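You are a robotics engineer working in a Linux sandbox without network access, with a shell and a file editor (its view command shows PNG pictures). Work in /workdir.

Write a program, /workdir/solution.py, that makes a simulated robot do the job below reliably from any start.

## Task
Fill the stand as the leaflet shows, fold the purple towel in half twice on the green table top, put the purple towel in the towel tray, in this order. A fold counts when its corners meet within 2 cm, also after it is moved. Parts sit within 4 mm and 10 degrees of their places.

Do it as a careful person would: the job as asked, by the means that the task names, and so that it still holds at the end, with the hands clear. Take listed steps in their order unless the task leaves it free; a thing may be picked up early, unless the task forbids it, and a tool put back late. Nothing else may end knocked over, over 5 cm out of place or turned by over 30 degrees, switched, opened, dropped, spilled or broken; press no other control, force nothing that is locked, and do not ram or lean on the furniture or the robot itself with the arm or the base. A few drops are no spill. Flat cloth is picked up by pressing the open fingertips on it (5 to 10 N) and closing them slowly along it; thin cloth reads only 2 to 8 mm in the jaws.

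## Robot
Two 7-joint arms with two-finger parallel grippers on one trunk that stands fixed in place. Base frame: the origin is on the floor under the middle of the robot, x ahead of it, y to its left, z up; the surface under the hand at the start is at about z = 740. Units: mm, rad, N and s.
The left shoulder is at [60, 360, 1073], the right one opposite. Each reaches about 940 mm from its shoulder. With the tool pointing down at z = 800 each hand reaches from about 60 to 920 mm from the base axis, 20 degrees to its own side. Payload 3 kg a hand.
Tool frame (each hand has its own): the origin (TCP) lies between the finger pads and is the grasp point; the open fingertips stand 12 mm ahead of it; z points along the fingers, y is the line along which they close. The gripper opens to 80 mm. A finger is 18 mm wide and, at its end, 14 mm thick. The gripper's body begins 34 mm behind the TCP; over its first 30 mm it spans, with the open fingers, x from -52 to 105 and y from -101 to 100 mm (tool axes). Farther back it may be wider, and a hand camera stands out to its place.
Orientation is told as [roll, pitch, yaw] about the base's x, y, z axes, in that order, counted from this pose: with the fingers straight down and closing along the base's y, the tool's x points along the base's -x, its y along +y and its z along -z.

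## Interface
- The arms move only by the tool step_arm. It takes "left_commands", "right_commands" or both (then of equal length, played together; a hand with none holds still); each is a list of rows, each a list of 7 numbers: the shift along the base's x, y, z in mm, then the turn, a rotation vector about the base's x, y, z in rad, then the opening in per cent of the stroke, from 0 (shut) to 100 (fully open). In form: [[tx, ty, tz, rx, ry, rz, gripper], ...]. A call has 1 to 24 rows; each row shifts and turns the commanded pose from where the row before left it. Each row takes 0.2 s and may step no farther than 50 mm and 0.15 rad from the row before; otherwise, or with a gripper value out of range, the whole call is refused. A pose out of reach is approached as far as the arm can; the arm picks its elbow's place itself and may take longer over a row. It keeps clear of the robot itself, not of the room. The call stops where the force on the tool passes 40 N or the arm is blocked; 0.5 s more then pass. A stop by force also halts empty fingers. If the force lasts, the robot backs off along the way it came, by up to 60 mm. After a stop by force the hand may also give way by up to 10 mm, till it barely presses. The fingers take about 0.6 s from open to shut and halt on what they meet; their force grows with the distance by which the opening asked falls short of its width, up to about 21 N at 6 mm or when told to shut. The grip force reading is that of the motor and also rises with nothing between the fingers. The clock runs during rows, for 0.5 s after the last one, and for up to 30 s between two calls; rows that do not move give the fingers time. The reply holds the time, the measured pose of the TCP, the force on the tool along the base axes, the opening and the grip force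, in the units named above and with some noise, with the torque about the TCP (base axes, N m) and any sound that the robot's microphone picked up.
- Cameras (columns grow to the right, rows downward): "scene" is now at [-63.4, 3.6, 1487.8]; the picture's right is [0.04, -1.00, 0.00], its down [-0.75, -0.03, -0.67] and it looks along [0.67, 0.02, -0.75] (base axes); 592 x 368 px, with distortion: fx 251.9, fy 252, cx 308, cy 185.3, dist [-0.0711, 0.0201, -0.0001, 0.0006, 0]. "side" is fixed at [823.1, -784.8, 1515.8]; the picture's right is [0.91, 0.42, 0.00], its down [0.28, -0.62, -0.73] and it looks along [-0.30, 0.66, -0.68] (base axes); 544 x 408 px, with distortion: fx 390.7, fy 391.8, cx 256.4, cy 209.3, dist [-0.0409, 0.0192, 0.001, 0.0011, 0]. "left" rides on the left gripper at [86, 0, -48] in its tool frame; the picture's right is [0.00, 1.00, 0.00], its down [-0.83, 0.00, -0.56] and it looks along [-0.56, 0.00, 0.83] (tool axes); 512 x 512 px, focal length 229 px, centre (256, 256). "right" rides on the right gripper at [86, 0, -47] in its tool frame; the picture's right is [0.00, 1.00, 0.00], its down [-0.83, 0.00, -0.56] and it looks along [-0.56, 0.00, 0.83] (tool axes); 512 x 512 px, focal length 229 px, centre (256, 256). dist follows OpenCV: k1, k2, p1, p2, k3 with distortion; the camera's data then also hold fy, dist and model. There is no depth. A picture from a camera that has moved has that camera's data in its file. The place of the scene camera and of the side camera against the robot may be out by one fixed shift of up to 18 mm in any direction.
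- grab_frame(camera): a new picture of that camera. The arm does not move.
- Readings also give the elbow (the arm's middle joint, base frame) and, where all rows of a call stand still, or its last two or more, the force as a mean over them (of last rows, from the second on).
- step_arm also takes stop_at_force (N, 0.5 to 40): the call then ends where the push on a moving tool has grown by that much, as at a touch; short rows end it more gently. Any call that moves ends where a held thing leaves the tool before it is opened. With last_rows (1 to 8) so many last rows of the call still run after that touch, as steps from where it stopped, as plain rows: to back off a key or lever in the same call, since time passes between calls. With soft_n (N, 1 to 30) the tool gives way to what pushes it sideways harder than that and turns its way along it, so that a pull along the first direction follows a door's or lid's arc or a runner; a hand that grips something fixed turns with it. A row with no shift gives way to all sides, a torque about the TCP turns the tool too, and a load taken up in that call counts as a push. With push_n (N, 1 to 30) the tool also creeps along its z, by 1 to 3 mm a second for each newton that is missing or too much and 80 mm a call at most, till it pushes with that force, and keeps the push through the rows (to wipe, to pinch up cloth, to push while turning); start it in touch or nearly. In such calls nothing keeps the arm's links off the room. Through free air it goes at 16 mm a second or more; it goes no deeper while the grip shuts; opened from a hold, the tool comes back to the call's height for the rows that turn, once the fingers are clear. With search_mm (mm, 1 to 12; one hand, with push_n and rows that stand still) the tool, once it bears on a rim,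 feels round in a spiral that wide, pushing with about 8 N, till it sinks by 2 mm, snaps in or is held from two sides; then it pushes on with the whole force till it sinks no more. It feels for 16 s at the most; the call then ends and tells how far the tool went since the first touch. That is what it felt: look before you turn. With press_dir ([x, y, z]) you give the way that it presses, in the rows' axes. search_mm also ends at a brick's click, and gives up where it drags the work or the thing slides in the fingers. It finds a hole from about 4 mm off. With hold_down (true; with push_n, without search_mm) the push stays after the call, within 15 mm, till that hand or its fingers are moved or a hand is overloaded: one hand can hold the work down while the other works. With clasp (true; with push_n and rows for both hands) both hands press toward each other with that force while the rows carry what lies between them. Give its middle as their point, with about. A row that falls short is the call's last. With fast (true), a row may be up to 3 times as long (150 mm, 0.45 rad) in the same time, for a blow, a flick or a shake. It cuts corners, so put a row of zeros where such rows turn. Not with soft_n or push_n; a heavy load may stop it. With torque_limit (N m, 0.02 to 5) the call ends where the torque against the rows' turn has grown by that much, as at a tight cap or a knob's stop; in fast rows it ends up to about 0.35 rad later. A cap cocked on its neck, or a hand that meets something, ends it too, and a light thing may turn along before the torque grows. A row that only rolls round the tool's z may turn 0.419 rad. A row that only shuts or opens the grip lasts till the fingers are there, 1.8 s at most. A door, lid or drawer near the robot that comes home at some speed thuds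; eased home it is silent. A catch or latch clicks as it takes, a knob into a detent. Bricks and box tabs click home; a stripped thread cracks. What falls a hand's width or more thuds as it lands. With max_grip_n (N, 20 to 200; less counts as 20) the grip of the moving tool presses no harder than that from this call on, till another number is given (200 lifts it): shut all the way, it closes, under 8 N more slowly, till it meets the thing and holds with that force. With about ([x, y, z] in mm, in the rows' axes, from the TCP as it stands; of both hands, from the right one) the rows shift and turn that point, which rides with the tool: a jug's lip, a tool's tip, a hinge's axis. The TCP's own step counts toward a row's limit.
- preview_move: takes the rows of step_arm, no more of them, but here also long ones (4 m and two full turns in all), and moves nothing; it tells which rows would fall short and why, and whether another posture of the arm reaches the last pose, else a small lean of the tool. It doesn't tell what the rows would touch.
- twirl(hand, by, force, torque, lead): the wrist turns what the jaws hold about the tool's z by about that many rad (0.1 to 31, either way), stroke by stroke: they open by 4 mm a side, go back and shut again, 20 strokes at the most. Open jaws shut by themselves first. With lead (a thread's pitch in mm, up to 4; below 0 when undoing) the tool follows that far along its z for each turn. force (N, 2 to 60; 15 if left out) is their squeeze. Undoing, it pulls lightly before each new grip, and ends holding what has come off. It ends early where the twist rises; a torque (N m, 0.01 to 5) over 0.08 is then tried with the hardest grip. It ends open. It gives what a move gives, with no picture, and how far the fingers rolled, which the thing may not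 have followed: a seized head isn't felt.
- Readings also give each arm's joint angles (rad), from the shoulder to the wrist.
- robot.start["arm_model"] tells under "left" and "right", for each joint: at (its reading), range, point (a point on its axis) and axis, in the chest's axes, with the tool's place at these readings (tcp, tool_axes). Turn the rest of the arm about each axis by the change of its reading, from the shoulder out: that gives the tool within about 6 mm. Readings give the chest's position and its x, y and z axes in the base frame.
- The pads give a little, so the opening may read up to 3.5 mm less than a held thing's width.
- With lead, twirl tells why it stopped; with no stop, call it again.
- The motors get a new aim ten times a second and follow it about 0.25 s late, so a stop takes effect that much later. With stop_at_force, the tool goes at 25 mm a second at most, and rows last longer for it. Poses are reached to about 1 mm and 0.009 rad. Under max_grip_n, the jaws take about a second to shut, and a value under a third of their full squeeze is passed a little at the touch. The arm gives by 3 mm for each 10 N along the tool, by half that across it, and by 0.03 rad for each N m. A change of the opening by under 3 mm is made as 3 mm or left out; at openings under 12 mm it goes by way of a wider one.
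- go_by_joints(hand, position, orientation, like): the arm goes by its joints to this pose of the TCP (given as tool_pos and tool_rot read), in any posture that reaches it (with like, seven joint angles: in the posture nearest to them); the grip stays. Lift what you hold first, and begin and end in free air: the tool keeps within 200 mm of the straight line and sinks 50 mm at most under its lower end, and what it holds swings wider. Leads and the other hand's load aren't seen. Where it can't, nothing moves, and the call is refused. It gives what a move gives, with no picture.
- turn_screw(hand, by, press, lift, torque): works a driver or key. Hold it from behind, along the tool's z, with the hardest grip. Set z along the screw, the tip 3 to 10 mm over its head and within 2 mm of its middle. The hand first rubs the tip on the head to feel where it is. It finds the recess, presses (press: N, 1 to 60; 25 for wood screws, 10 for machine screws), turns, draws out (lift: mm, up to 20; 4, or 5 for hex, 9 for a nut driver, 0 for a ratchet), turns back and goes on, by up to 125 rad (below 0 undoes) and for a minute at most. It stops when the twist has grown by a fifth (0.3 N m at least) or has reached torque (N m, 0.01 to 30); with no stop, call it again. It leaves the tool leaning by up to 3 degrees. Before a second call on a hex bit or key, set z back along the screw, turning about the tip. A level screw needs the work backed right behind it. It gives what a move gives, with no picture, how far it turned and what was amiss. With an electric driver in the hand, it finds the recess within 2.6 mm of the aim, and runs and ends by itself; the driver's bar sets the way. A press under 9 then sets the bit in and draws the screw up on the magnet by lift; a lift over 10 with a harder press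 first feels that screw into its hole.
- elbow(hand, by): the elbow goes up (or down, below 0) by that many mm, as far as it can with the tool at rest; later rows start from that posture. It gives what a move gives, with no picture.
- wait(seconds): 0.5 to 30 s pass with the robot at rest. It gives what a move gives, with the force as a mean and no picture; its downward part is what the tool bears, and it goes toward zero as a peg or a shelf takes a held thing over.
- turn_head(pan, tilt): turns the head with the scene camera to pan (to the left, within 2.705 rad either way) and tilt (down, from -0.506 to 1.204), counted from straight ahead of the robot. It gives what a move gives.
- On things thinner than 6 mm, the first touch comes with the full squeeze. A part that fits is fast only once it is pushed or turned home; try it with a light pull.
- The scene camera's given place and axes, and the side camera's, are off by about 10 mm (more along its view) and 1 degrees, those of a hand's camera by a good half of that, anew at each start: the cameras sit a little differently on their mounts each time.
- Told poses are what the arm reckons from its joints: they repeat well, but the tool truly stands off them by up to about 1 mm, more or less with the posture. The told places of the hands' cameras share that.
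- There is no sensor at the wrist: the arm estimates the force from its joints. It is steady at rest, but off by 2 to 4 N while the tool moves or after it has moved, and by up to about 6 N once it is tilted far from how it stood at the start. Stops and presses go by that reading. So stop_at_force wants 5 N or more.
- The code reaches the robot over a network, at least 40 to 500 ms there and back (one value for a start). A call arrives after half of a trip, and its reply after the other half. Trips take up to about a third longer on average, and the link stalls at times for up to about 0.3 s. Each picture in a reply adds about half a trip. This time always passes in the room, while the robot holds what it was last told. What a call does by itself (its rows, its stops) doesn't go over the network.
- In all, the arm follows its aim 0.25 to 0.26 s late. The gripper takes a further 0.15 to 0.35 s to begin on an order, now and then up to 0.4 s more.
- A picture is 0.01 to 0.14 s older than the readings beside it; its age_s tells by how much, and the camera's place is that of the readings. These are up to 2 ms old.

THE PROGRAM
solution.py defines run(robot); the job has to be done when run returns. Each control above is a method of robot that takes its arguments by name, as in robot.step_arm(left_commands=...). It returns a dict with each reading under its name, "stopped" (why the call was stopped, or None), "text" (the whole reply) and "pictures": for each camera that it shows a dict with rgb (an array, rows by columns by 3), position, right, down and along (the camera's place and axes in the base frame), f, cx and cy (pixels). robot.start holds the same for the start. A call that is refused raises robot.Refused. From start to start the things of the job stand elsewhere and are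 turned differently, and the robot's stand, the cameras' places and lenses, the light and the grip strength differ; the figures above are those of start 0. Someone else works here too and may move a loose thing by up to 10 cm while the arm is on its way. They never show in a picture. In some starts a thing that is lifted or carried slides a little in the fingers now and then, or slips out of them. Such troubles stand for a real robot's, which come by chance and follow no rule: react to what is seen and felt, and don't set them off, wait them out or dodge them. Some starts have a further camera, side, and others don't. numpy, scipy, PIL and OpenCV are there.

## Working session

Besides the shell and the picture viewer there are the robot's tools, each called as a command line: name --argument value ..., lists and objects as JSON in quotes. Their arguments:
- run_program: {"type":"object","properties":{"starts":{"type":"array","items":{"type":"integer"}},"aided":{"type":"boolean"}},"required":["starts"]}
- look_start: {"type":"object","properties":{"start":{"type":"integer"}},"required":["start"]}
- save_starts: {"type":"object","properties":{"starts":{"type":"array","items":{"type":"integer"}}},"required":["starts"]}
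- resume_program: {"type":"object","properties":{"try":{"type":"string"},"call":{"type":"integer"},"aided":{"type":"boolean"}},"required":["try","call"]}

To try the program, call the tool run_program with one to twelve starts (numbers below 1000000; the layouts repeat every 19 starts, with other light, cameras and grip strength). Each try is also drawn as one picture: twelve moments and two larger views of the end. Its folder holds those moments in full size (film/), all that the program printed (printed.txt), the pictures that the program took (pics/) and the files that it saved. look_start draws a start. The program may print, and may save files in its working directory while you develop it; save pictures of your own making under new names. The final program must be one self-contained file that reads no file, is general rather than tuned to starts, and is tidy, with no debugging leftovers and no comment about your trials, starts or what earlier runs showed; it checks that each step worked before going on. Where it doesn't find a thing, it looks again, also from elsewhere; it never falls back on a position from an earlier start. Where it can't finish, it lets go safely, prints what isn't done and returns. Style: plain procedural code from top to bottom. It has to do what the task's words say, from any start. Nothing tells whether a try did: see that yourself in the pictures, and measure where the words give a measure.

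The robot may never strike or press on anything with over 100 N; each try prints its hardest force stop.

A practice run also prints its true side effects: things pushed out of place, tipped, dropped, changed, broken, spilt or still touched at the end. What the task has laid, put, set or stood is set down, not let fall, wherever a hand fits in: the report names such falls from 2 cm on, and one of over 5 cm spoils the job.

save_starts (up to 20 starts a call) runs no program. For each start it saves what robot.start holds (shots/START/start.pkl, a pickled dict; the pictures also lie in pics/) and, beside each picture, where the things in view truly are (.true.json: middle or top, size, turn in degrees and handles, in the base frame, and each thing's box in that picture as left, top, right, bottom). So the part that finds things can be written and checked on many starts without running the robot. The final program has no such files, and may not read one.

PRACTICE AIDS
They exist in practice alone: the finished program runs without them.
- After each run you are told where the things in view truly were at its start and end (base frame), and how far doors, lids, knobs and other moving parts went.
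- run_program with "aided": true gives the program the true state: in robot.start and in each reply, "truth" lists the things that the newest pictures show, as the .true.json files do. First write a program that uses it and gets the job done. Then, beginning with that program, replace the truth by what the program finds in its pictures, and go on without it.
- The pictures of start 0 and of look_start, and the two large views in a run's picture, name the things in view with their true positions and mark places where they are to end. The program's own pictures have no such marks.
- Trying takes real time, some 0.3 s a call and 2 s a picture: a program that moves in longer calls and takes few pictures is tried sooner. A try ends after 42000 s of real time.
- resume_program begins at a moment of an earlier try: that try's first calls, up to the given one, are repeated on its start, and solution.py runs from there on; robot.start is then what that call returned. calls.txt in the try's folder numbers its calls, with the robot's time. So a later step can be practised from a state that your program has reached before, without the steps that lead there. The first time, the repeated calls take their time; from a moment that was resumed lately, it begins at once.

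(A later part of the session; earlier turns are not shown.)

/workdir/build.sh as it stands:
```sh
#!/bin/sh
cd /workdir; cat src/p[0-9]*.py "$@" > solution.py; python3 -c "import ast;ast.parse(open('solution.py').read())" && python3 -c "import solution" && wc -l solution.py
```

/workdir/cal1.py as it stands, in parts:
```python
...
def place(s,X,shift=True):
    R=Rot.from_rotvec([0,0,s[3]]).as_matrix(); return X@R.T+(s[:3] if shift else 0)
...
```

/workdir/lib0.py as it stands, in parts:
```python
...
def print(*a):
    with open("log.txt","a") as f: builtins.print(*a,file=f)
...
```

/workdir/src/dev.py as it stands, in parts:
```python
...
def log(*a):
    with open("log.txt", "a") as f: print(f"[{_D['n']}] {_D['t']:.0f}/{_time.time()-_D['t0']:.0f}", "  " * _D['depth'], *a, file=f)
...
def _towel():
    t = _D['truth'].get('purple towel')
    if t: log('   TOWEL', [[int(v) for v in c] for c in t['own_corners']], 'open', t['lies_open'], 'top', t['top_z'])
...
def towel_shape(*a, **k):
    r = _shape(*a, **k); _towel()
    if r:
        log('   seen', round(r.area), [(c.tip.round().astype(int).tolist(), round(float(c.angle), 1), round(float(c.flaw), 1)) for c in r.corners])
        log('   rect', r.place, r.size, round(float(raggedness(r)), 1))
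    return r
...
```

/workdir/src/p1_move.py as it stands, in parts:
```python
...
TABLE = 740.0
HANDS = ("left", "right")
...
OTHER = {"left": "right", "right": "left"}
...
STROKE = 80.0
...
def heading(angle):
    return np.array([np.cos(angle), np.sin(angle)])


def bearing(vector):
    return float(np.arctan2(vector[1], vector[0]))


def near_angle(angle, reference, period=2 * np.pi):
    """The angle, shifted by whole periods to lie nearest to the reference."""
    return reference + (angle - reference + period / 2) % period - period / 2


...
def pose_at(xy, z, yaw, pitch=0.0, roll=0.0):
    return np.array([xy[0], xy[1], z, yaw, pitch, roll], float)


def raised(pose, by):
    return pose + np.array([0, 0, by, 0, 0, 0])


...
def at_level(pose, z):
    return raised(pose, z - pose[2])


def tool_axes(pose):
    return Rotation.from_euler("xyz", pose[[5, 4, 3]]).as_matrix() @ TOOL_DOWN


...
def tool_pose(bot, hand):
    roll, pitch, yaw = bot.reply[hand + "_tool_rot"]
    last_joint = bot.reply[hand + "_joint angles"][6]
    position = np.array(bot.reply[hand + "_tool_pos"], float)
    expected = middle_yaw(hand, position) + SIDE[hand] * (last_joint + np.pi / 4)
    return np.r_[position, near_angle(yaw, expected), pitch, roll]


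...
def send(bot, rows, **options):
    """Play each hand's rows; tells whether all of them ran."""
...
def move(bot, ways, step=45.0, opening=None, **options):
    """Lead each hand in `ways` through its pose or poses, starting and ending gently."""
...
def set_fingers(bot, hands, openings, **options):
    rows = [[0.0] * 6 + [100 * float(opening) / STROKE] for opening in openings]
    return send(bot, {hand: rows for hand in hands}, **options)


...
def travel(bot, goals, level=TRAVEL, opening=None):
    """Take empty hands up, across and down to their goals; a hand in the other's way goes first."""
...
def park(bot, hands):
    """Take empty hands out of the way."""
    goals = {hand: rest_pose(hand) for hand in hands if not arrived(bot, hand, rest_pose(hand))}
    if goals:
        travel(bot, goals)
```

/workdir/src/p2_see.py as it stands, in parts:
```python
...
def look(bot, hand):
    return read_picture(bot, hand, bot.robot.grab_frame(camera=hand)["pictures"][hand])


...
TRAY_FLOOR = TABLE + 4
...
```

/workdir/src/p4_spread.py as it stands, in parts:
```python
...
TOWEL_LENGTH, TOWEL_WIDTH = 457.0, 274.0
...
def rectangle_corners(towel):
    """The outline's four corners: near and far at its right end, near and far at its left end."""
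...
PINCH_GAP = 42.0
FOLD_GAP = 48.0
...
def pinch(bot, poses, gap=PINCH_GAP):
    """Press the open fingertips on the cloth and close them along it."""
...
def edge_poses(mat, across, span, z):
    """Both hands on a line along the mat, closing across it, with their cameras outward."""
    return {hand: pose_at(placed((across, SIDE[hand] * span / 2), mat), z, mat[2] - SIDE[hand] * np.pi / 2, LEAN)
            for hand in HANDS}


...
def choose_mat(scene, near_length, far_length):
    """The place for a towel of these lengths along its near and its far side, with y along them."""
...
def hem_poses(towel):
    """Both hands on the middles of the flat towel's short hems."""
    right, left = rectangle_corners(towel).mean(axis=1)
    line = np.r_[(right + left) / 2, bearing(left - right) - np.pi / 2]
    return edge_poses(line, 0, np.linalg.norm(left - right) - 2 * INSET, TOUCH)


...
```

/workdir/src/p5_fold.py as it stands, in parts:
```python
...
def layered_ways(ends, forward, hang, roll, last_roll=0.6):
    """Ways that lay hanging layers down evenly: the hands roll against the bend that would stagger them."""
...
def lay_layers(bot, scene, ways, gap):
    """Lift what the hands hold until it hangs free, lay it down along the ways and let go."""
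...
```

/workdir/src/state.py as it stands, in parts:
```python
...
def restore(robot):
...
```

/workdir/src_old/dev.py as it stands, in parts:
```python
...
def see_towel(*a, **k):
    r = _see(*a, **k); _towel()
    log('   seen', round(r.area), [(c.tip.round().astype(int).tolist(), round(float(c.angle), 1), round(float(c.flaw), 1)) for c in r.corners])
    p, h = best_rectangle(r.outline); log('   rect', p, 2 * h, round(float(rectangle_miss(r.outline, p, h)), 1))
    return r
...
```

```bash
cd /workdir && cat fe.py; python3 fe.py 029 3 4 20 26 29; ls runs/029_start3 runs/029_start3/film | head -40; python3 -c "import mujoco" 
```

```text
# fe.py run starts : true corners round the folds, in the frame of the seen rectangle
import sys,re,numpy as np
from scipy.spatial.distance import pdist
run=sys.argv[1]
for i in sys.argv[2].split(','):
    stage=None; C=None; hang=[]; pose=''
    for l in open(f'runs/{run}_start{i}/log.txt'):
        m=re.match(r'\[(\d+)\] (\d+)/\d+\s+(.*)',l)
        if not m: continue
        n,t,s=m.groups(); s=re.sub(r'\s+',' ',s)
        if re.match('> (fold_l|fold_c|carry)',s): stage=s.split()[1][:6]; hang=[]; gaps=[]; n0=n; stops=''
        if stage and s.startswith('. '):
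            g=re.findall(r' g([\d.]+)',s); gaps+=['/'.join(g)] if g and float(g[-1])<25 else []
            if 'left the tool' in s: stops+=' LEFT'
        if s.startswith('TOWEL'):
            C=np.array(eval(s[6:s.index(']]')+2]),float); hang.append(C)
        if s.startswith('rect') and stage:
            v=[float(x) for x in re.findall(r'-?\d+\.?\d*(?:e[-+]\d+)?',s)]; a=v[2]; R=np.array([[np.cos(a),-np.sin(a)],[np.sin(a),np.cos(a)]])
            L=(C[:,:2]-v[:2])@R; o=np.argsort(-C[:,2],kind='stable')
            if stage=='fold_l':
                out=''
                for sg in (-1,1):
                    k=[j for j in o if L[j,1]*sg>0]
                    out+=f" {k} d={(np.abs(L[k[0]])-np.abs(L[k[-1]])).round().astype(int).tolist()}" if k else ' ?'
            else:
                A=L*np.sign(L.mean(axis=0)); out=f" order {o.tolist()} along {A[o,1].round().astype(int).tolist()} across {A[o,0].round().astype(int).tolist()} z {(C[o,2]-740).astype(int).tolist()} MAX {pdist(C[:,:2]).max():.0f}"
            print(f"{i} [{n0}] {stage} {v[3]:.0f}x{v[4]:.0f} r{v[5]:.0f} g{gaps[0] if gaps else ''}>{gaps[-1] if gaps else ''}{stops}".replace('np.int64',''),out.replace('np.int64','').replace('(','').replace(')',''))
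            stage=None
3 [204] fold_l 136x455 r12 g7.7/6.3>3.8/5.6  [2, 3] d=[1, 6] [1, 0] d=[6, -1]
3 [219] fold_c 143x243 r31 g9.1>8.8  order [3, 2, 0, 1] along [103, 86, 135, 95] across [46, 75, 38, 58] z [21, 14, 3, 3] MAX 61
runs/029_start3:
calls.txt
film
film.png
log.txt
pics
pics.pkl
printed.txt
solution.py

runs/029_start3/film:
00_0s.png
01_39s.png
02_77s.png
03_103s.png
04_129s.png
05_161s.png
06_232s.png
07_292s.png
08_373s.png
09_471s.png
10_661s.png
11_760s.png
```

```bash
cd /workdir && cat lg.sh full.py pv.py; for s in 3 20 4; do echo == $s; awk '/> fold_crosswise/{f=1} f{print} /< fold_crosswise/{if(f) exit}' runs/029_start$s/log.txt | cut -c1-210; done; python3 - <<'E'
import json,glob
f=sorted(glob.glob('shots/0/pics/*.true.json'))[0]
for x in json.load(open(f)):
    if 'towel' in x.get('name',''): print(x)
E
```

```text
#!/bin/sh
# lg.sh run start pattern-from [n]
f=runs/$1_start$2/log.txt
awk -v p="$3" 'index($0,p){on=1} on' $f | sed -e 's/  */ /g' -e 's/stopped in row \([0-9]*\) ([a-z ]*): /r\1 /' -e "s/'//g" | cut -c1-${5:-170} | head -${4:-60}
# full.py run:start:idx,.. [cols] [size]: whole pictures
from off import *
ims=[]
for a in sys.argv[1].split():
    run,i,sel=a.split(':'); P=runpics(int(i),run)
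    for k in sel.split(','):
        im=np.clip(P[int(k)]['pic']['rgb'][20:440,46:466]*1.35,0,255).astype(np.uint8).copy()
        s=int(sys.argv[3]) if len(sys.argv)>3 else 320; im=cv2.resize(im,(s,s),interpolation=cv2.INTER_AREA)
        cv2.putText(im,f"{run}:{i}:{k} {P[int(k)]['hand'][0]}",(4,14),0,.5,(255,255,255)); ims.append(im)
tile(ims,int(sys.argv[2]) if len(sys.argv)>2 else 4,'v/a.png')
# pv.py run:start:idx,... [x0 x1 y0 y1] : rectified top views of single pictures with true corners
from off import *
ims=[]
box=[float(v) for v in sys.argv[2:6]] if len(sys.argv)>5 else None
for a in sys.argv[1].split():
    run,i,sel=a.split(':'); P=runpics(int(i),run); bot,scene=true_scene(int(i)%19)
    for k in sel.split(','):
        p=P[int(k)]; v=views_of(bot,[p])[0]; t=[t for t in p['truth'] or [] if t['name']=='purple towel']
        C=np.array(t[0]['own_corners']) if t else np.zeros((0,3))
        x0,x1,y0,y1=box or (t[0]['centre'][0]-170,t[0]['centre'][0]+170,t[0]['centre'][1]-290,t[0]['centre'][1]+290)
        res=1.0; u,w=np.meshgrid(np.arange(y1,y0,-res),np.arange(x1,x0,-res)); X=np.dstack([w,u,u*0+747.])
        im=cv2.remap(p['pic']['rgb'],project(v,X).astype(np.float32),None,cv2.INTER_CUBIC); im=np.clip(im*1.4,0,255).astype(np.uint8)
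        for n,c in enumerate(C): q=(int((y1-c[1])/res),int((x1-c[0])/res)); cv2.circle(im,q,2,(255,255,0),-1); cv2.putText(im,str(n),q,0,.5,(255,255,0))
        cv2.putText(im,f'{run}:{i}:{k}',(4,14),0,.5,(255,255,255)); ims.append(im)
tile(ims,max(1,min(len(ims),1300//ims[0].shape[1])),'v/a.png')
== 3
[219] 365/1538  > fold_crosswise   
[220] 368/1544    . 11  l [359.0, 540.3, 1090.1] [ 0.  0. -0.] F[-0.8, 0.2, -0.6] g79.8 
[221] 368/1544    > pinch  {right:[489.09   1.   760.     0.01   0.     0.  ]} 78.00
[222] 371/1550      . 11  r [488.8, 0.9, 785.3] [ 0.01  0.   -0.  ] F[0.3, 1.5, 0.2] g80.1 
[223] 374/1564      . 7 {'stop_at_force': 7, 'max_grip_n': 200} r [489.9, 1.1, 760.1] [ 0.01 -0.   -0.  ] F[-0.4, -0.4, 1.1] g77.0 
[224] 375/1579      . 5 {'push_n': 8} r [489.8, 1.6, 758.3] [ 0.01 -0.01  0.  ] F[-1.4, -0.1, 7.5] g77.0 
[225] 386/1671      . 21 {'push_n': 8} r [490.3, 0.8, 759.4] [ 0.01 -0.01  0.  ] F[-1.3, -1.4, 9.3] g9.1 
[226] 386/1677      . 1  r [490.3, 0.8, 759.4] [ 0.01 -0.01  0.  ] F[-1.3, -1.3, 9.4] g9.1 
[226] 386/1677    < pinch None
[226] 386/1677    > lay_layers   {right:<(5, 6)>} 72
[227] 391/1727      . 21  r [490.6, -198.8, 977.5] [ 0.01 -0.   -1.1 ] F[-0.2, 0.3, -3.1] g8.8 
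[228] 391/1729      pic 71 right
[228] 391/1729         TOWEL [[548, -227, 753], [554, -199, 768], [573, -249, 812], [548, -241, 790]] open 0.09 top 994.0
[229] 396/1778      . 19  r [488.3, 70.6, 790.0] [ 0.02  0.   -0.61] F[1.3, -0.3, -0.9] g8.8 
[230] 396/1782      pic 72 right
[230] 396/1782         TOWEL [[544, -144, 743], [561, -103, 743], [578, -93, 754], [550, -111, 761]] open 0.26 top 812.0
[230] 396/1782      > release  {right:<(5, 6)>} [-0.01  1.  ] 72
[231] 397/1797        . 4  r [487.5, 103.4, 790.1] [ 0.01  0.01 -0.6 ] F[-0.4, 0.0, -1.7] g80.1 
[232] 399/1800        . 5  r [487.6, 117.4, 875.3] [ 0.01  0.   -0.6 ] F[0.8, 0.6, -1.3] g80.1 
[232] 399/1800      < release None
[232] 399/1800    < lay_layers None
[232] 399/1800  < fold_crosswise True
== 20
[291] 604/2731  > fold_crosswise   
[292] 609/2740    . 14  r [359.7, -540.1, 1089.8] [ 0.    0.01 -0.  ] F[-3.0, 2.5, 0.1] g79.7 
[293] 609/2741    > pinch  {left:[440.24 112.14 760.    -0.37   0.     0.  ]} 78.00
[294] 613/2748      . 11  l [439.8, 112.5, 785.0] [-0.37  0.   -0.  ] F[-1.4, -1.2, 1.6] g79.7 
[295] 615/2761      . 7 {'stop_at_force': 7, 'max_grip_n': 200} l [440.7, 112.1, 760.9] [-0.37  0.   -0.  ] F[-1.4, -0.5, 4.7] g76.8 
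[296] 617/2774      . 5 {'push_n': 8} l [440.9, 111.9, 759.3] [-0.37  0.   -0.  ] F[-2.2, -0.2, 8.1] g77.1 
[297] 623/2830      . 21 {'push_n': 8} l [441.1, 111.5, 759.1] [-0.37 -0.01 -0.  ] F[-0.6, -1.6, 7.6] g8.3 
[298] 624/2842      . 1  l [441.1, 111.5, 759.1] [-0.37 -0.01 -0.  ] F[-0.5, -1.6, 7.7] g8.3 
[298] 624/2842    < pinch None
[298] 624/2842    > lay_layers   {left:<(5, 6)>} 72
[299] 629/2891      . 21  l [513.1, 300.6, 979.3] [-0.37  0.    1.1 ] F[-0.3, -2.3, -2.2] g8.0 
[300] 629/2894      pic 83 left
[300] 629/2894         TOWEL [[567, 308, 746], [586, 314, 791], [576, 278, 774], [578, 300, 774]] open 0.08 top 989.0
[301] 634/2941      . 19  l [415.6, 48.4, 789.8] [-0.37 -0.    0.6 ] F[0.0, -1.6, 0.5] g7.7 
[302] 634/2947      pic 84 left
[302] 634/2947         TOWEL [[548, 248, 743], [550, 205, 764], [550, 192, 743], [546, 208, 750]] open 0.26 top 804.0
[302] 634/2947      > release  {left:<(5, 6)>} [-0.36 -0.93] 72
[303] 636/2997        . 4  l [404.0, 18.5, 789.6] [-0.37 -0.    0.61] F[0.3, -0.4, -0.2] g80.0 
[304] 638/3011        . 5  l [398.7, 4.7, 875.6] [-0.37 -0.01  0.6 ] F[-0.1, -2.0, -1.0] g80.0 
[304] 638/3011      < release None
[304] 638/3011    < lay_layers None
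[304] 638/3011  < fold_crosswise True
== 4
[199] 400/1900  > fold_crosswise   
[200] 404/1906    . 12  l [358.8, 540.1, 1089.7] [-0.01 -0.    0.  ] F[1.1, -2.2, -1.4] g79.9 
[201] 404/1907    > pinch  {right:[496.98  -1.46 760.     0.03   0.     0.  ]} 78.00
[202] 408/1913      . 11  r [497.3, -1.5, 784.0] [0.02 0.   0.  ] F[-0.6, 0.4, -0.2] g79.7 
[203] 410/1923      . 7 {'stop_at_force': 7, 'max_grip_n': 200} r [497.2, -1.6, 761.0] [0.03 0.   0.  ] F[-0.4, 1.3, 1.6] g76.7 
[204] 412/1936      . 5 {'push_n': 8} r [497.6, -1.3, 759.2] [ 0.03 -0.    0.  ] F[-2.0, 0.0, 7.4] g76.7 
[205] 417/1975      . 21 {'push_n': 8} r [497.7, -1.1, 759.4] [ 0.03 -0.    0.  ] F[0.0, 0.0, 7.1] g8.9 
[206] 418/1981      . 1  r [497.7, -1.1, 759.4] [ 0.03 -0.    0.  ] F[0.2, 0.2, 7.1] g8.9 
[206] 418/1981    < pinch None
[206] 418/1981    > lay_layers   {right:<(5, 6)>} 72
[207] 423/2025      . 21  r [501.4, -204.1, 978.2] [ 0.02  0.   -1.1 ] F[-1.5, -1.2, -2.1] g8.4 
[208] 423/2028      pic 64 right
[208] 423/2028         TOWEL [[570, -217, 770], [572, -205, 772], [572, -250, 793], [554, -220, 773]] open 0.08 top 989.0
[209] 428/2071      . 19  r [495.2, 66.7, 789.7] [ 0.03 -0.   -0.61] F[-1.4, -0.6, -1.1] g8.1 
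[210] 428/2073      pic 65 right
[210] 428/2073         TOWEL [[571, -127, 744], [575, -101, 743], [576, -127, 751], [555, -137, 746]] open 0.25 top 806.0
[210] 428/2073      > release  {right:<(5, 6)>} [-0.03  1.  ] 72
[211] 430/2085        . 4  r [494.1, 99.1, 790.5] [ 0.03 -0.   -0.61] F[-0.9, -0.5, -0.2] g79.9 
[212] 432/2088        . 5  r [493.6, 112.4, 874.0] [ 0.03 -0.   -0.6 ] F[-0.8, -0.6, -1.5] g79.9 
[212] 432/2088      < release None
[212] 432/2088    < lay_layers None
[212] 432/2088  < fold_crosswise TrueTraceback (most recent call last):
  File "<stdin>", line 4, in <module>
AttributeError: 'str' object has no attribute 'get'
```

```bash
cd /workdir && python3 fe.py 029 3,4,20,26,29; for s in 26 29; do echo == $s; awk '/> fold_crosswise/{f=1} f{print} /< fold_crosswise/{if(f) exit}' runs/029_start$s/log.txt | grep -E "push_n|TOWEL|pic|21 " | cut -c1-170; done; python3 - <<'E'
import json,glob
f=sorted(glob.glob('shots/0/pics/*.true.json'))[0]
d=json.load(open(f))
for x in (d if isinstance(d,list) else [v for v in d.values() if isinstance(v,list)][0]):
    if 'towel' in x.get('name',''): print(x)
E
python3 full.py "029:3:71,72,73 029:4:64,65,66" 3 400
```

```text
3 [204] fold_l 136x455 r12 g7.7/6.3>3.8/5.6  [2, 3] d=[1, 6] [1, 0] d=[6, -1]
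3 [219] fold_c 143x243 r31 g9.1>8.8  order [3, 2, 0, 1] along [103, 86, 135, 95] across [46, 75, 38, 58] z [21, 14, 3, 3] MAX 61
4 [184] fold_l 136x455 r12 g4.3/4.3>4.1/4.1  [2, 3] d=[3, 3] [1, 0] d=[2, -2]
4 [199] fold_c 143x229 r14 g8.9>8.1  order [2, 3, 0, 1] along [106, 114, 106, 80] across [70, 49, 65, 71] z [11, 6, 4, 3] MAX 41
4 [216] carry_ 140x218 r23 g11.9>10.5 LEFT  order [2, 3, 0, 1] along [79, 94, 85, 120] across [77, 52, 75, 41] z [17, 17, 10, 7] MAX 54
20 [274] fold_l 137x458 r8 g3.8/4.2>3.8/3.8  [2, 3] d=[2, 2] [1, 0] d=[6, -3]
20 [291] fold_c 134x247 r21 g8.3>7.7  order [1, 3, 0, 2] along [94, 95, 133, 82] across [62, 58, 45, 67] z [24, 10, 3, 3] MAX 56
26 [270] fold_l 138x457 r10 g4.2/4.2>3.8/4.2  [3, 2] d=[5, 0] [0, 1] d=[7, 1]
26 [285] fold_c 139x233 r13 g10.3>9.1  order [3, 2, 1, 0] along [107, 120, 118, 100] across [70, 53, 54, 69] z [24, 12, 6, 3] MAX 26
26 [302] carry_ 140x228 r14 g13.3>11.8  order [3, 2, 1, 0] along [100, 114, 111, 93] across [74, 54, 61, 69] z [29, 18, 10, 7] MAX 26
29 [243] fold_l 136x456 r13 g4.6/4.7>4.3/4.6  [3, 2] d=[0, -6] [0, 1] d=[-4, 5]
29 [258] fold_c 140x237 r11 g9.6>8.0  order [3, 1, 0, 2] along [112, 98, 88, 122] across [66, 70, 70, 64] z [14, 7, 3, 3] MAX 34
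29 [275] carry_ 137x227 r12 g16.1>11.8  order [3, 2, 1, 0] along [100, 115, 90, 112] across [67, 62, 73, 57] z [22, 12, 11, 8] MAX 28
== 26
[290] 532/3075      . 5 {'push_n': 8} r [430.3, -66.3, 759.2] [ 0.45  0.   -0.  ] F[-2.5, -1.9, 7.5] g77.1 
[291] 539/3286      . 21 {'push_n': 8} r [430.9, -65.5, 759.0] [ 0.44 -0.01 -0.  ] F[-1.3, -0.3, 6.9] g10.3 
[294] 545/3384      pic 88 right
[294] 545/3384         TOWEL [[453, -261, 771], [470, -283, 771], [477, -298, 777], [467, -314, 795]] open 0.08 top 992.0
[296] 549/3438      pic 89 right
[296] 549/3438         TOWEL [[409, -198, 743], [430, -208, 746], [432, -210, 752], [411, -205, 764]] open 0.24 top 802.0
== 29
[263] 540/2694      . 5 {'push_n': 8} r [429.6, -1.6, 759.2] [-0.1 -0.  -0. ] F[-1.5, -0.7, 7.6] g77.3 
[264] 546/2757      . 21 {'push_n': 8} r [429.3, -1.0, 759.0] [-0.09 -0.01  0.  ] F[0.3, 0.0, 9.3] g9.6 
[266] 552/2831      . 21  r [410.0, -203.7, 978.6] [-0.1  -0.01 -1.1 ] F[0.3, -1.0, -1.3] g8.2 
[267] 552/2835      pic 82 right
[267] 552/2835         TOWEL [[471, -223, 770], [473, -230, 774], [468, -240, 774], [469, -247, 792]] open 0.09 top 992.0
[269] 558/2883      pic 83 right
[269] 558/2883         TOWEL [[487, -120, 743], [486, -130, 747], [477, -154, 743], [480, -143, 754]] open 0.25 top 803.0
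{'name': 'purple towel', 'centre': [623.0, -148.0, 761.0], 'corners': [[571.0, -39.0, 752.0], [518.0, -223.0, 743.0], [782.0, -231.0, 743.0], [706.0, -79.0, 743.0]], 'top_z': 800.0, 'own_corners': [[509.0, -176.0, 743.0], [607.0, -242.0, 752.0], [782.0, -231.0, 743.0], [541.0, -181.0, 800.0]], 'lies_open': 0.27, 'box': [0, 166, 89, 282]}
{'name': 'towel tray', 'top': [656.0, -424.0, 744.0], 'size': [214.0, 294.0], 'yaw': -77.0}
{'name': 'towel tray', 'centre': [656.0, -424.0, 752.0], 'size': [220.0, 300.0, 25.0], 'yaw': -77.0, 'tilt': 0, 'foot_top_z': [740.0, 765.0], 'box': [0, 270, 9, 286]}
```

View /workdir/v/a.png

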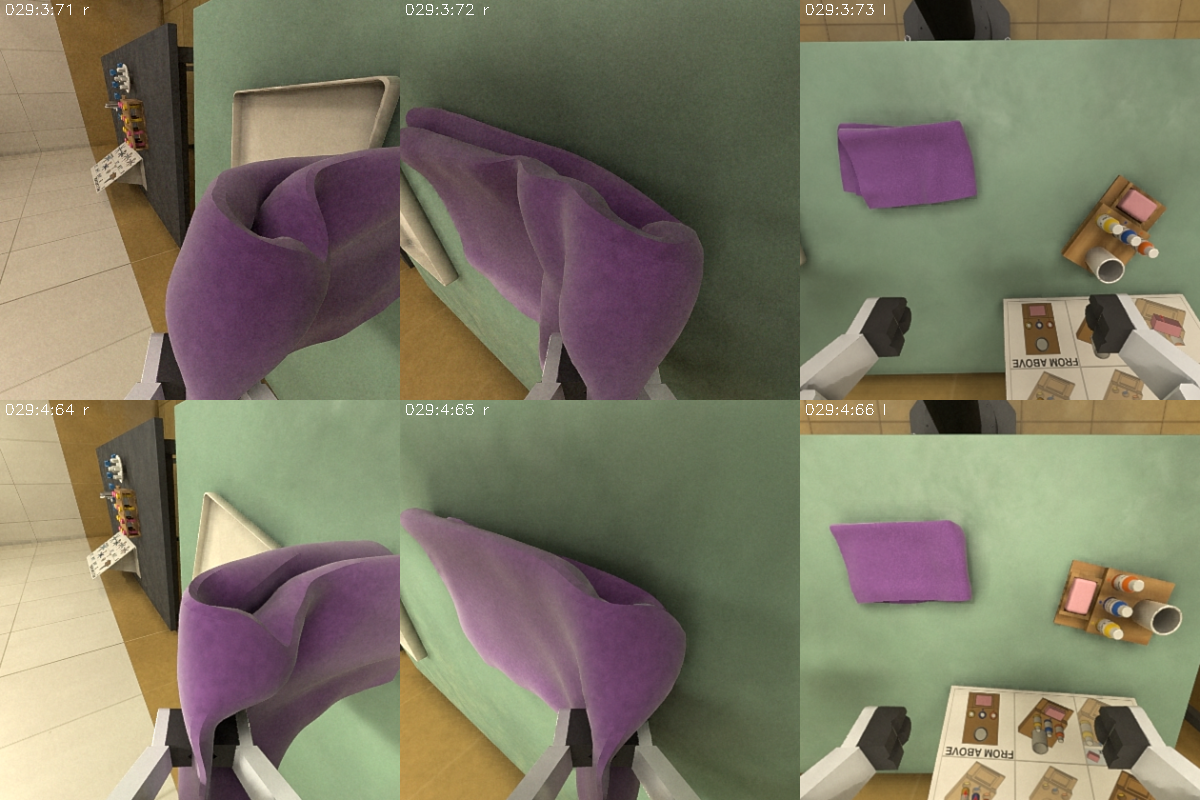

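```bash
cd /workdir && sed -n '176,204p' runs/023_start2/calls.txt | cut -c1-150; head -30 runs/023_start2/log.txt | cut -c1-200; ls runs; cat off.py
```

```text
176 334.2 s step_arm
177 334.3 s grab_frame
178 334.6 s grab_frame
179 336.2 s step_arm
180 338.0 s step_arm
181 341.9 s step_arm
182 342.1 s grab_frame
183 342.4 s grab_frame
184 345.6 s step_arm
185 348.5 s step_arm
186 351.3 s step_arm
187 353.0 s step_arm
188 362.3 s step_arm
189 363.2 s step_arm
190 363.3 s grab_frame
191 368.1 s step_arm
192 368.3 s grab_frame
193 372.9 s step_arm
194 373.1 s grab_frame
195 374.6 s step_arm
196 376.3 s step_arm
197 379.2 s step_arm
198 382.6 s step_arm
199 382.8 s grab_frame
200 383.0 s grab_frame
[1] 307/2  . 1  l [605.4, 169.8, 1109.2] [0.01 0.3  0.  ] F[0.2, -0.5, -0.7] g80.0 r [605.2, -170.6, 1109.8] [-0.01  0.3  -0.  ] F[0.8, 0.0, 1.5] g79.8 
[2] 307/3  pic 0 left
[3] 307/4  pic 1 right
[3] 307/4     TOWEL [[395, -229, 744], [665, -226, 747], [660, 230, 743], [386, 216, 746]] open 0.99 top 747.0
[3] 307/4     seen 122516 [([399, -227], 1.6, 0.4), ([665, -223], 1.7, 0.4), ([660, 227], 1.8, 0.3), ([389, 213], 1.6, 0.5)]
[3] 307/4     rect [534.11   0.77   0.01] [270.33 452.02] 8.3
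[3] 307/4  > fold_lengthwise   
[3] 307/5    = choose_mat [545.   0.   0.] 0.1s
[3] 307/5    mids [ 531.86 -226.34] [527.61 224.88]
[3] 307/5    > pinch  {left:[527.81 202.88 755.    -1.56   0.28   0.  ] right:[ 531.66 -204.34  755.      1.58    0.28    0.  ]} 48
[4] 312/13      . 17  l [527.6, 203.6, 780.1] [-1.57  0.28  0.01] F[0.7, -1.2, 0.3] g47.8 r [531.4, -204.1, 779.6] [1.58 0.28 0.  ] F[-0.3, -0.3, 2.5] g47.8 
[5] 314/22      . 7 {'stop_at_force': 7, 'max_grip_n': 200} l [527.9, 203.1, 758.0] [-1.56  0.28 -0.01] F[0.6, -1.5, 1.6] g47.8 r [532.1, -203.4, 758.9] [1.59 0.28 0.  ] F[-1.9, 0.7, 4.1] g47.8 STOP s
[6] 316/31      . 5 {'push_n': 8} l [527.7, 203.3, 757.0] [-1.56  0.28 -0.  ] F[0.8, -2.2, 6.9] g47.8 r [532.3, -203.6, 758.1] [1.59 0.27 0.  ] F[-2.7, 1.8, 7.7] g47.6 
[7] 324/89      . 12 {'push_n': 8} l [527.8, 203.6, 757.0] [-1.56  0.27  0.  ] F[0.8, -1.7, 6.4] g7.5 r [532.3, -203.7, 757.9] [ 1.58  0.27 -0.01] F[-1.0, 0.9, 8.2] g7.2 
[8] 325/96      . 1  l [527.8, 203.6, 757.0] [-1.56  0.27  0.  ] F[0.8, -1.7, 6.5] g7.5 r [532.3, -203.7, 757.9] [ 1.58  0.27 -0.01] F[-0.8, 0.9, 8.1] g7.2 
[8] 325/96    < pinch None
[9] 325/98    pic 2 left
[10] 325/100    pic 3 right
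[10] 325/100       TOWEL [[415, -231, 744], [646, -225, 748], [641, 229, 743], [406, 224, 746]] open 0.91 top 759.0
[11] 330/131    . 17  l [688.8, 205.4, 896.1] [-1.57  0.28  1.09] F[0.1, -0.7, -0.9] g4.1 r [689.2, -205.2, 896.5] [ 1.57  0.29 -1.09] F[2.5, 0.3, 2.7] g4.1 
[12] 330/132    pic 4 left
[13] 330/135    pic 5 right
[13] 330/135       TOWEL [[715, -227, 769], [734, -226, 776], [722, 227, 776], [713, 227, 768]] open 0.19 top 901.0
[14] 334/178    . 15  l [491.8, 204.4, 781.2] [-1.58  0.28  0.49] F[0.7, -0.1, 1.1] g4.1 r [491.1, -204.1, 780.8] [ 1.57  0.28 -0.5 ] F[1.4, -1.6, 2.6] g4.1 
[15] 334/180    pic 6 left
[16] 334/183    pic 7 right
[16] 334/183       TOWEL [[609, -229, 743], [607, -227, 753], [611, 225, 749], [610, 226, 743]] open 0.5 top 783.0
[16] 334/183    > release  {left:[491.5  204.62 780.    -1.57   0.28   0.  ] right:[ 491.5  -204.62  780.      1.57    0.28    0.  ]} [-1. -0.] 42
[17] 336/195      . 4  l [474.9, 204.5, 781.4] [-1.57  0.28  0.49] F[0.6, -2.4, -0.1] g50.2 r [474.4, -204.2, 781.1] [ 1.57  0.28 -0.5 ] F[3.1, 1.0, 1.9] g49.9 
[18] 338/199      . 6  l [474.1, 204.6, 874.2] [-1.57  0.28  0.49] F[-0.7, -0.8, 0.5] g50.2 r [474.2, -205.1, 875.0] [ 1.57  0.28 -0.5 ] F[0.5, -1.4, 1.6] g49.9 
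002_start0
003_start0
004_start13
004_start14
005_start13
006_start13
007_start1
007_start10
007_start11
007_start18
007_start5
007_start6
008_start0
008_start1
008_start10
008_start11
008_start2
008_start7
009_start0
009_start1
009_start10
009_start13
009_start2
009_start30
009_start7
010_start2
011_start2
012_start2
013_start2
014_start2
015_start2
016_start2
017_start2
018_start2
019_start2
020_start2
021_start2
022_start2
023_start2
024_start2
025_start2
026_start2
027_start2
028_start2
029_start20
029_start24
029_start26
029_start29
029_start3
029_start31
029_start36
029_start4
import sys,time,glob
exec(''.join(open(f).read() for f in sorted(glob.glob('/workdir/src/p[0-9]*.py'))))
from dv import things,runpics,tile,pickle
np.set_printoptions(precision=1,suppress=True,linewidth=170)
NAMES={'beaker':'guest beaker','shampoo':'small shampoo bottle','bath foam':'small bath foam bottle','lotion':'small lotion bottle','soap':'guest soap'}
def new():
    return begin(SimpleNamespace(start={'left_finger_gap':80,'right_finger_gap':80}))
def views_of(bot,P):
    V=[]
    for v in P:
        h=v['hand']
        if 'reply' in v: bot.reply=v['reply']
        else:
            p=v['pic']; r,d,a=(np.array(p[k]) for k in ('right','down','along')); A=np.c_[-.83*d-.56*a,r,-.56*d+.83*a]
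            bot.reply={h+'_finger_gap':v.get('gap',80),h+'_tool_pos':p['position']-A@CAMERA_IN_TOOL,h+'_tool_rot':Rotation.from_matrix(A@TOOL_DOWN).as_euler('xyz'),h+'_joint angles':[0]*7}
        if v.get('mount') is not None: bot.mount_error[v['hand']]=v['mount']
        V.append(read_picture(bot,v['hand'],v['pic']))
    return V
def labelimg(v):
    C={GREEN:(60,110,60),WHITE:(255,255,255),WOOD:(140,90,40),PINK:(255,150,170),PURPLE:(140,0,200),ORANGE:(255,70,0),YELLOW:(255,255,0),BLUE:(0,60,255),GREY:(90,90,90)}
    im=np.zeros(v.colour.shape+(3,),np.uint8)
    for k,c in C.items(): im[v.colour==k]=c
    return im
def tplace(t): return np.r_[t['centre'][:2],np.radians(t['yaw'])]
def true_scene(i):
    bot,scene=new(); T=things(i); c=np.array(T['green table top']['top'][:2])
    scene.table=np.array([c-[360,690],c+[360,690]]); scene.stand.place=tplace(T['guest stand'])
    scene.tray.place=tplace(T['towel tray']) if 'towel tray' in T and 'centre' in T['towel tray'] else np.array([600,-450,-1.57])
    if 'guest stand leaflet' in T:
        p=tplace(T['guest stand leaflet']); p[2]+=np.pi/2; p[:2]-=96*heading(p[2]); scene.leaflet.place=p
    else: scene.leaflet.place=np.array([scene.stand.place[0]+150,scene.stand.place[1]-100,0])
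    for p in scene.parts: p.place=tplace(T[NAMES[p.name]])
    return bot,scene
```

```bash
cd /workdir
cat > src/exp.py <<'E'

def snap(bot, hand):
    bot.robot.grab_frame(camera=hand); _towel()

def plough(bot, hand, pose, gap, inward, share=0.5):
    travel(bot, {hand: raised(pose, 25)}, opening=gap)
    move(bot, {hand: pose}, step=5, stop_at_force=7, max_grip_n=200)
    set_fingers(bot, [hand], [gap] * 4, push_n=8)
    gaps = [*np.arange(gap - 3.6, 5, -3.6), 0]
    rows = [[*map(float, inward * 3.6 * share * (g > 7)), 0, 0, 0, 0, 100 * g / STROKE] for g in gaps]
    send(bot, {hand: rows}, push_n=8)
    set_fingers(bot, [hand], [0])

def dev_run(robot):
    bot, scene = restore(robot)
    scene.towel = np.array([[545., 0, 740]])
    strip = towel_shape(scene, [look(bot, h) for h in HANDS], TABLE + 7)
    along, across = heading(strip.place[2] + np.pi / 2), heading(strip.place[2])
    ends = rectangle_corners(strip).mean(axis=1)
    log('ends', ends)
    gap, side = 50, 12
    pick = pose_at(ends[0] + (gap / 2 - 5) * along + side * across, TABLE + 18, strip.place[2], 0, 0.12)
    park(bot, ['left'])
    plough(bot, 'right', pick, gap, along)
    snap(bot, 'right')
    middle, radius = ends.mean(axis=0) + side * across, np.linalg.norm(ends[1] - ends[0]) / 2 - (gap - 5)
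    way = []
    for a in np.radians([12, 30, 60, 90, 120, 145, 162, 174]):
        r = radius * (1 - 0.10 * np.sin(a) ** 2 - 0.05 * abs(np.sin(2 * a)))
        tip = np.r_[middle - r * np.cos(a) * along, TABLE + 10 + r * np.sin(a)]
        roll = np.clip(np.pi / 2 - a, -0.5, 0.5) * min(1, (tip[2] - TABLE) / 50)
        pose = pose_at(tip, tip[2], strip.place[2], 0, roll)
        pose[:3] -= 12 * tool_axes(pose)[:, 2]
        way.append(pose)
    move(bot, {'right': way[:2]}, step=20); snap(bot, 'right')
    move(bot, {'right': way[2:4]}, step=22); snap(bot, 'right')
    move(bot, {'right': way[4:7]}, step=22); snap(bot, 'right')
    move(bot, {'right': way[7:]}, step=12); snap(bot, 'right')
    send(bot, {'right': [[*map(float, along * 7), 0, 0, 0, 0, 100 * g / STROKE] for g in (24, 38, 52, 66)]}); snap(bot, 'right')
    move(bot, {'right': raised(tool_pose(bot, 'right'), 90)}, step=30); snap(bot, 'right')
    see_towel(bot, scene, TABLE + 12)
E
./build.sh src/dev.py src/state.py src/exp.py
```

```text
1672 solution.py
```

resume_program --try "023_start2" --call 183 --aided true

```text
start 2: the program ran to its end; ended at 378 s after 25 calls; force stops 0; side effects: none; picture: runs/030_start2/film.png
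truly, at the start (base frame, mm): guest stand middle [627.0, 390.0, 751.0], turned 35.0 degrees; guest beaker middle [691.0, 15.0, 778.0], turned -153.0 degrees; small shampoo bottle middle [539.0, 35.0, 778.0], turned -157.0 degrees; small bath foam bottle middle [491.0, 101.0, 778.0], turned -105.0 degrees; small lotion bottle middle [565.0, 182.0, 778.0], turned -109.0 degrees; guest soap middle [444.0, 198.0, 751.0], turned 31.0 degrees; purple towel middle [632.0, -106.0, 763.0], its own corners [[521.0, -160.0, 743.0], [632.0, -199.0, 767.0], [789.0, -146.0, 743.0], [570.0, -166.0, 793.0]], 26% lying open; green table top top [715.0, -100.0, 740.0], turned -90.0 degrees; towel tray top [603.0, -534.0, 744.0], turned -117.0 degrees; towel tray middle [603.0, -534.0, 752.0], turned -117.0 degrees
truly, at the end (base frame, mm): guest stand middle [628.0, 390.0, 751.0], turned 34.0 degrees; guest beaker middle [593.0, 443.0, 784.0], turned -118.0 degrees; small shampoo bottle middle [597.0, 360.0, 784.0], turned -167.0 degrees; small bath foam bottle middle [633.0, 384.0, 784.0], turned -114.0 degrees; small lotion bottle middle [668.0, 408.0, 784.0], turned -36.0 degrees; guest soap middle [667.0, 336.0, 757.0], turned 34.0 degrees; purple towel middle [554.0, 117.0, 752.0], its own corners [[611.0, 216.0, 762.0], [608.0, 237.0, 759.0], [609.0, 228.0, 749.0], [608.0, 228.0, 743.0]], 27% lying open; green table top top [715.0, -100.0, 740.0], turned -90.0 degrees; towel tray top [603.0, -534.0, 744.0], turned -117.0 degrees; guest stand leaflet middle [912.0, 212.0, 873.0], turned -97.0 degrees
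```

```bash
cd /workdir; ./lg.sh 030 2 "ends" 60 150 | grep -v "pic "; python3 full.py "030:2:2,3,4,5,6,7,8,10" 4 330
```

```text
[2] 342/1156 ends [[ 543.42 -224.32]
 [ 543.68 226.74]]
[3] 346/1161 . 12 l [359.1, 539.8, 1089.9] [ 0. -0. -0.] F[0.2, -1.3, 0.3] g80.0 
[4] 349/1165 . 10 r [555.3, -205.2, 782.5] [0. 0. 0.12] F[-1.1, 0.6, 1.3] g49.9 
[5] 351/1173 . 7 {stop_at_force: 7, max_grip_n: 200} r [555.4, -203.9, 759.1] [0. 0. 0.12] F[0.1, -0.4, 3.8] g49.9 
[6] 352/1184 . 4 {push_n: 8} r [555.6, -203.7, 758.5] [ 0. -0. 0.12] F[-0.7, 0.0, 6.5] g49.9 
[7] 356/1216 . 13 {push_n: 8} r [555.5, -183.9, 759.2] [ 0. -0. 0.12] F[2.0, -1.3, 7.9] g10.7 
[8] 356/1223 . 1 r [555.5, -183.9, 759.2] [ 0. -0. 0.12] F[1.9, -1.3, 8.0] g10.7 
[9] 356/1225 TOWEL [[604, -204, 751], [601, -202, 760], [609, 225, 749], [609, 226, 743]] open 0.48 top 779.0
[10] 359/1247 . 8 r [555.8, -150.3, 841.0] [0. 0.01 0.49] F[2.1, -0.4, 2.0] g8.4 
[11] 359/1249 TOWEL [[604, -159, 823], [603, -165, 835], [609, 225, 749], [609, 226, 743]] open 0.44 top 851.0
[12] 362/1271 . 10 r [555.7, 1.2, 924.9] [ 0. -0.01 0. ] F[-0.6, -0.4, 2.0] g8.1 
[13] 362/1273 TOWEL [[608, -11, 918], [601, -17, 921], [609, 225, 749], [609, 226, 743]] open 0.3 top 935.0
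[14] 366/1303 . 12 r [554.6, 168.8, 818.7] [-0.01 0. -0.5 ] F[-1.4, 0.0, 0.2] g7.8 
[15] 366/1305 TOWEL [[607, 153, 817], [602, 153, 823], [609, 225, 749], [609, 226, 743]] open 0.26 top 829.0
[16] 368/1322 . 6 r [555.4, 181.1, 780.2] [ 0. 0. -0.29] F[1.1, -0.9, 1.8] g7.5 
[17] 368/1323 TOWEL [[606, 165, 776], [603, 165, 782], [609, 225, 749], [609, 226, 743]] open 0.27 top 802.0
[18] 369/1335 . 4 r [554.5, 209.9, 780.3] [ 0. 0. -0.29] F[0.9, -0.5, 1.6] g65.8 
[19] 369/1336 TOWEL [[611, 216, 762], [608, 237, 759], [609, 228, 749], [608, 228, 743]] open 0.27 top 779.0
[20] 371/1341 . 5 r [555.1, 209.5, 870.0] [ 0. 0. -0.29] F[0.9, 1.2, 0.4] g65.8 
[21] 371/1342 TOWEL [[611, 216, 762], [608, 237, 759], [609, 228, 749], [608, 228, 743]] open 0.27 top 779.0
[22] 374/1348 . 12 r [605.1, -170.4, 1110.3] [0.01 0.3 0. ] F[0.7, 1.1, 0.5] g79.8 
[23] 378/1354 . 12 l [604.8, 169.7, 1110.3] [0. 0.3 0. ] F[-0.7, -0.6, 0.4] g80.0 r [605.1, -170.1, 1110.1] [-0. 0.3 0. ] F[0.2, -0.6, -0.6] g79.8 
[25] 378/1356 TOWEL [[611, 216, 762], [608, 237, 759], [609, 228, 749], [608, 228, 743]] open 0.27 top 779.0
[25] 378/1356 seen 32464 [([491, 8], 1.8, 0.7), ([624, 5], 1.8, 0.3), ([607, 236], 1.7, 0.4), ([474, 224], 1.6, 0.4)]
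[25] 378/1356 rect [552.56 116.71 0.09] [142.44 227.76] 9.7
[25] 378/1356 mount {left: array([ 5.88, -2.26, -5.59, -0.13, -8.3 , 11.51]), right: array([ 3. , -0.63, 14.47, 1.37, 2.83, -0.39])}
```

View /workdir/v/a.png

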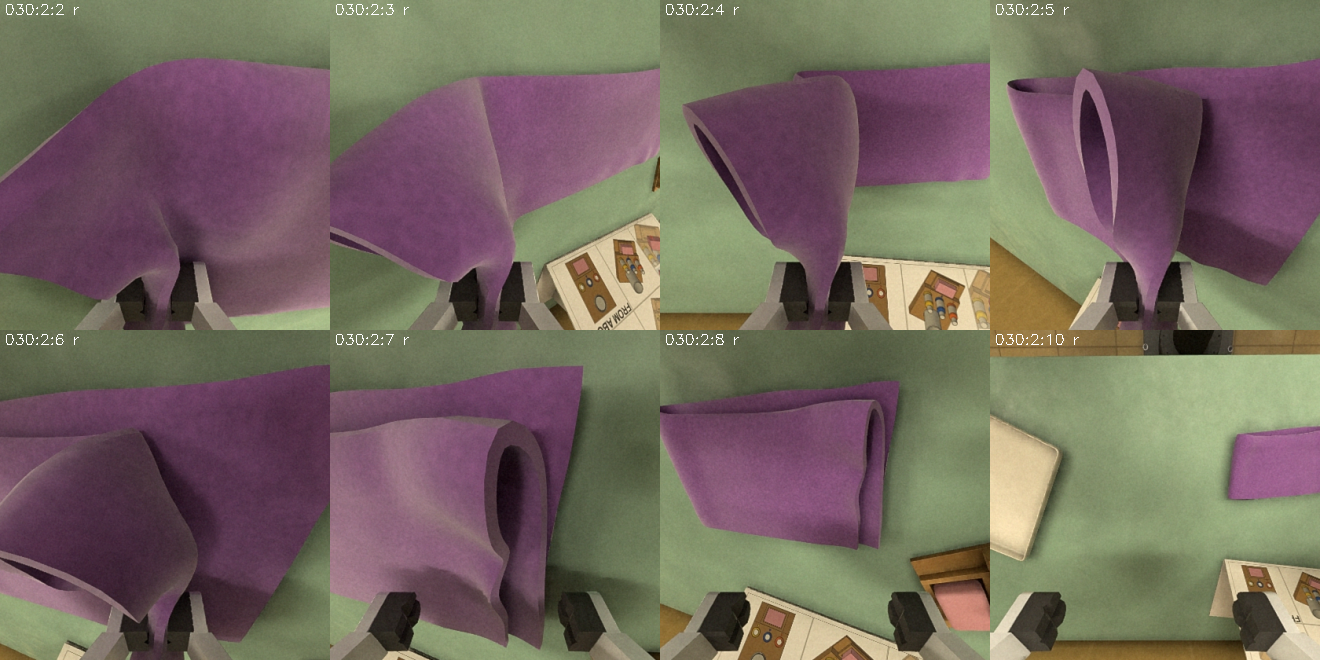

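```bash
cd /workdir
cat > src/exp.py <<'E'

def snap(bot, hand):
    bot.robot.grab_frame(camera=hand); _towel()

def plough(bot, hand, pose, gap, inward, share=0.5):
    travel(bot, {hand: raised(pose, 25)}, opening=gap)
    move(bot, {hand: pose}, step=5, stop_at_force=7, max_grip_n=200)
    set_fingers(bot, [hand], [gap] * 4, push_n=8)
    gaps = [*np.arange(gap - 3.6, 5, -3.6), 0]
    rows = [[*map(float, inward * 3.6 * share * (g > 7)), 0, 0, 0, 0, 100 * g / STROKE] for g in gaps]
    send(bot, {hand: rows}, push_n=8)
    set_fingers(bot, [hand], [0])

def skew_fold(bot, scene, towel, psi):
    mat, picks = choose_mat(scene, TOWEL_LENGTH, TOWEL_LENGTH), hem_poses(towel)
    span = np.linalg.norm(picks["left"][:2] - picks["right"][:2]) + 2
    picks = {h: p + [0, 0, 0, psi, 0, 0] for h, p in picks.items()}
    ways = layered_ways(edge_poses(mat, -53, span, TABLE + 40), -heading(mat[2]), 128, 1.1)
    pinch(bot, picks, FOLD_GAP); snap(bot, 'right')
    lay_layers(bot, scene, ways, PINCH_GAP)

def flip(bot, scene, strip, hand, lead, gap=50, side=12, most_roll=0.5):
    along, across = lead * heading(strip.place[2] + np.pi / 2), heading(strip.place[2])
    ends = rectangle_corners(strip).mean(axis=1)[::lead]
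    log('ends', ends)
    pick = pose_at(ends[0] + (gap / 2 - 5) * along + side * across, TABLE + 18, strip.place[2], 0, 0.12 * lead)
    park(bot, [OTHER[hand]])
    plough(bot, hand, pick, gap, along)
    snap(bot, hand)
    middle, radius = ends.mean(axis=0) + side * across, np.linalg.norm(ends[1] - ends[0]) / 2 - (gap - 5)
    way = []
    for a in np.radians([12, 30, 60, 90, 120, 145, 162, 174]):
        r = radius * (1 - 0.10 * np.sin(a) ** 2 - 0.05 * abs(np.sin(2 * a)))
        tip = np.r_[middle - r * np.cos(a) * along, TABLE + 10 + r * np.sin(a)]
        roll = np.clip(np.pi / 2 - a, -most_roll, 0.5)
        roll = np.sign(roll) * min(abs(roll), (tip[2] - TABLE) / 75)
        pose = pose_at(tip, tip[2], strip.place[2], 0, roll * lead)
        pose[:3] -= 12 * tool_axes(pose)[:, 2]
        way.append(pose)
    move(bot, {hand: way[:7]}, step=22); snap(bot, hand)
    move(bot, {hand: way[7:]}, step=12); snap(bot, hand)
    send(bot, {hand: [[*map(float, along * 7), 0, 0, 0, 0, 100 * g / STROKE] for g in (24, 38, 52, 66)]}); snap(bot, hand)
    move(bot, {hand: raised(tool_pose(bot, hand), 90)}, step=30); snap(bot, hand)
    return along

def hem_carry(bot, scene, packet, out, gap=64, side=15):
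    across = heading(packet.place[2])
    ends = rectangle_corners(packet).mean(axis=1)
    end = ends[np.argmax(ends @ out)]
    pick = pose_at(end - (gap / 2 - 5) * out + side * across, TABLE + 24, packet.place[2], 0, 0.2)
    park(bot, ['left'])
    plough(bot, 'right', pick, gap, -out); snap(bot, 'right')
    along = heading(scene.tray.place[2] + np.pi / 2); along *= np.sign(along @ out)
    yaw = near_angle(pick[3] + bearing(along) - bearing(out), 0)
    stop = pose_at(scene.tray.place[:2] + 55 * along + side * heading(yaw), TRAY_FLOOR + 48, yaw)
    way = layered_ways({'right': stop}, along, 195, 0.3, 0.3)['right']
    now = tool_pose(bot, 'right')
    hanging = pose_at(now[:2] - 110 * out, way[0, 2] + 40, now[3])
    move(bot, {'right': [raised(now, 60), hanging, at_level(way[0], hanging[2]), way[0]]}, step=24); snap(bot, 'right')
    move(bot, {'right': way[1:]}, step=20); snap(bot, 'right')
    send(bot, {'right': [[*map(float, along * 7), 0, 0, 0, 0, 100 * g / STROKE] for g in (32, 46, 60, 74)]}); snap(bot, 'right')
    move(bot, {'right': raised(tool_pose(bot, 'right'), 90)}, step=30); snap(bot, 'right')

def dev_run(robot):
    bot, scene = restore(robot)
    scene.towel = np.array([[545., 0, 740]])
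    skew_fold(bot, scene, see_towel(bot, scene), 0.25)
    out = flip(bot, scene, see_towel(bot, scene, TABLE + 7), 'left', -1)
    hem_carry(bot, scene, see_towel(bot, scene, TABLE + 12), out)
E
./build.sh src/dev.py src/state.py src/exp.py
```

```text
1700 solution.py
```

resume_program --try "020_start2" --call 162 --aided true

```text
start 2: the program ran to its end; ended at 410 s after 52 calls; force stops 0; side effects: none; picture: runs/031_start2/film.png
truly, at the start (base frame, mm): guest stand middle [627.0, 390.0, 751.0], turned 35.0 degrees; guest beaker middle [691.0, 15.0, 778.0], turned -153.0 degrees; small shampoo bottle middle [539.0, 35.0, 778.0], turned -157.0 degrees; small bath foam bottle middle [491.0, 101.0, 778.0], turned -105.0 degrees; small lotion bottle middle [565.0, 182.0, 778.0], turned -109.0 degrees; guest soap middle [444.0, 198.0, 751.0], turned 31.0 degrees; purple towel middle [632.0, -106.0, 763.0], its own corners [[521.0, -160.0, 743.0], [632.0, -199.0, 767.0], [789.0, -146.0, 743.0], [570.0, -166.0, 793.0]], 26% lying open; green table top top [715.0, -100.0, 740.0], turned -90.0 degrees; towel tray top [603.0, -534.0, 744.0], turned -117.0 degrees; towel tray middle [603.0, -534.0, 752.0], turned -117.0 degrees
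truly, at the end (base frame, mm): guest stand middle [628.0, 390.0, 751.0], turned 34.0 degrees; guest beaker middle [593.0, 443.0, 784.0], turned -118.0 degrees; small shampoo bottle middle [597.0, 360.0, 784.0], turned -167.0 degrees; small bath foam bottle middle [633.0, 384.0, 784.0], turned -114.0 degrees; small lotion bottle middle [668.0, 408.0, 784.0], turned -36.0 degrees; guest soap middle [667.0, 336.0, 757.0], turned 34.0 degrees; purple towel middle [609.0, -523.0, 755.0], its own corners [[726.0, -522.0, 747.0], [739.0, -533.0, 747.0], [739.0, -537.0, 757.0], [731.0, -524.0, 766.0]], 27% lying open; green table top top [715.0, -100.0, 740.0], turned -90.0 degrees; towel tray top [603.0, -534.0, 744.0], turned -117.0 degrees; towel tray middle [603.0, -534.0, 752.0], turned -117.0 degrees
```

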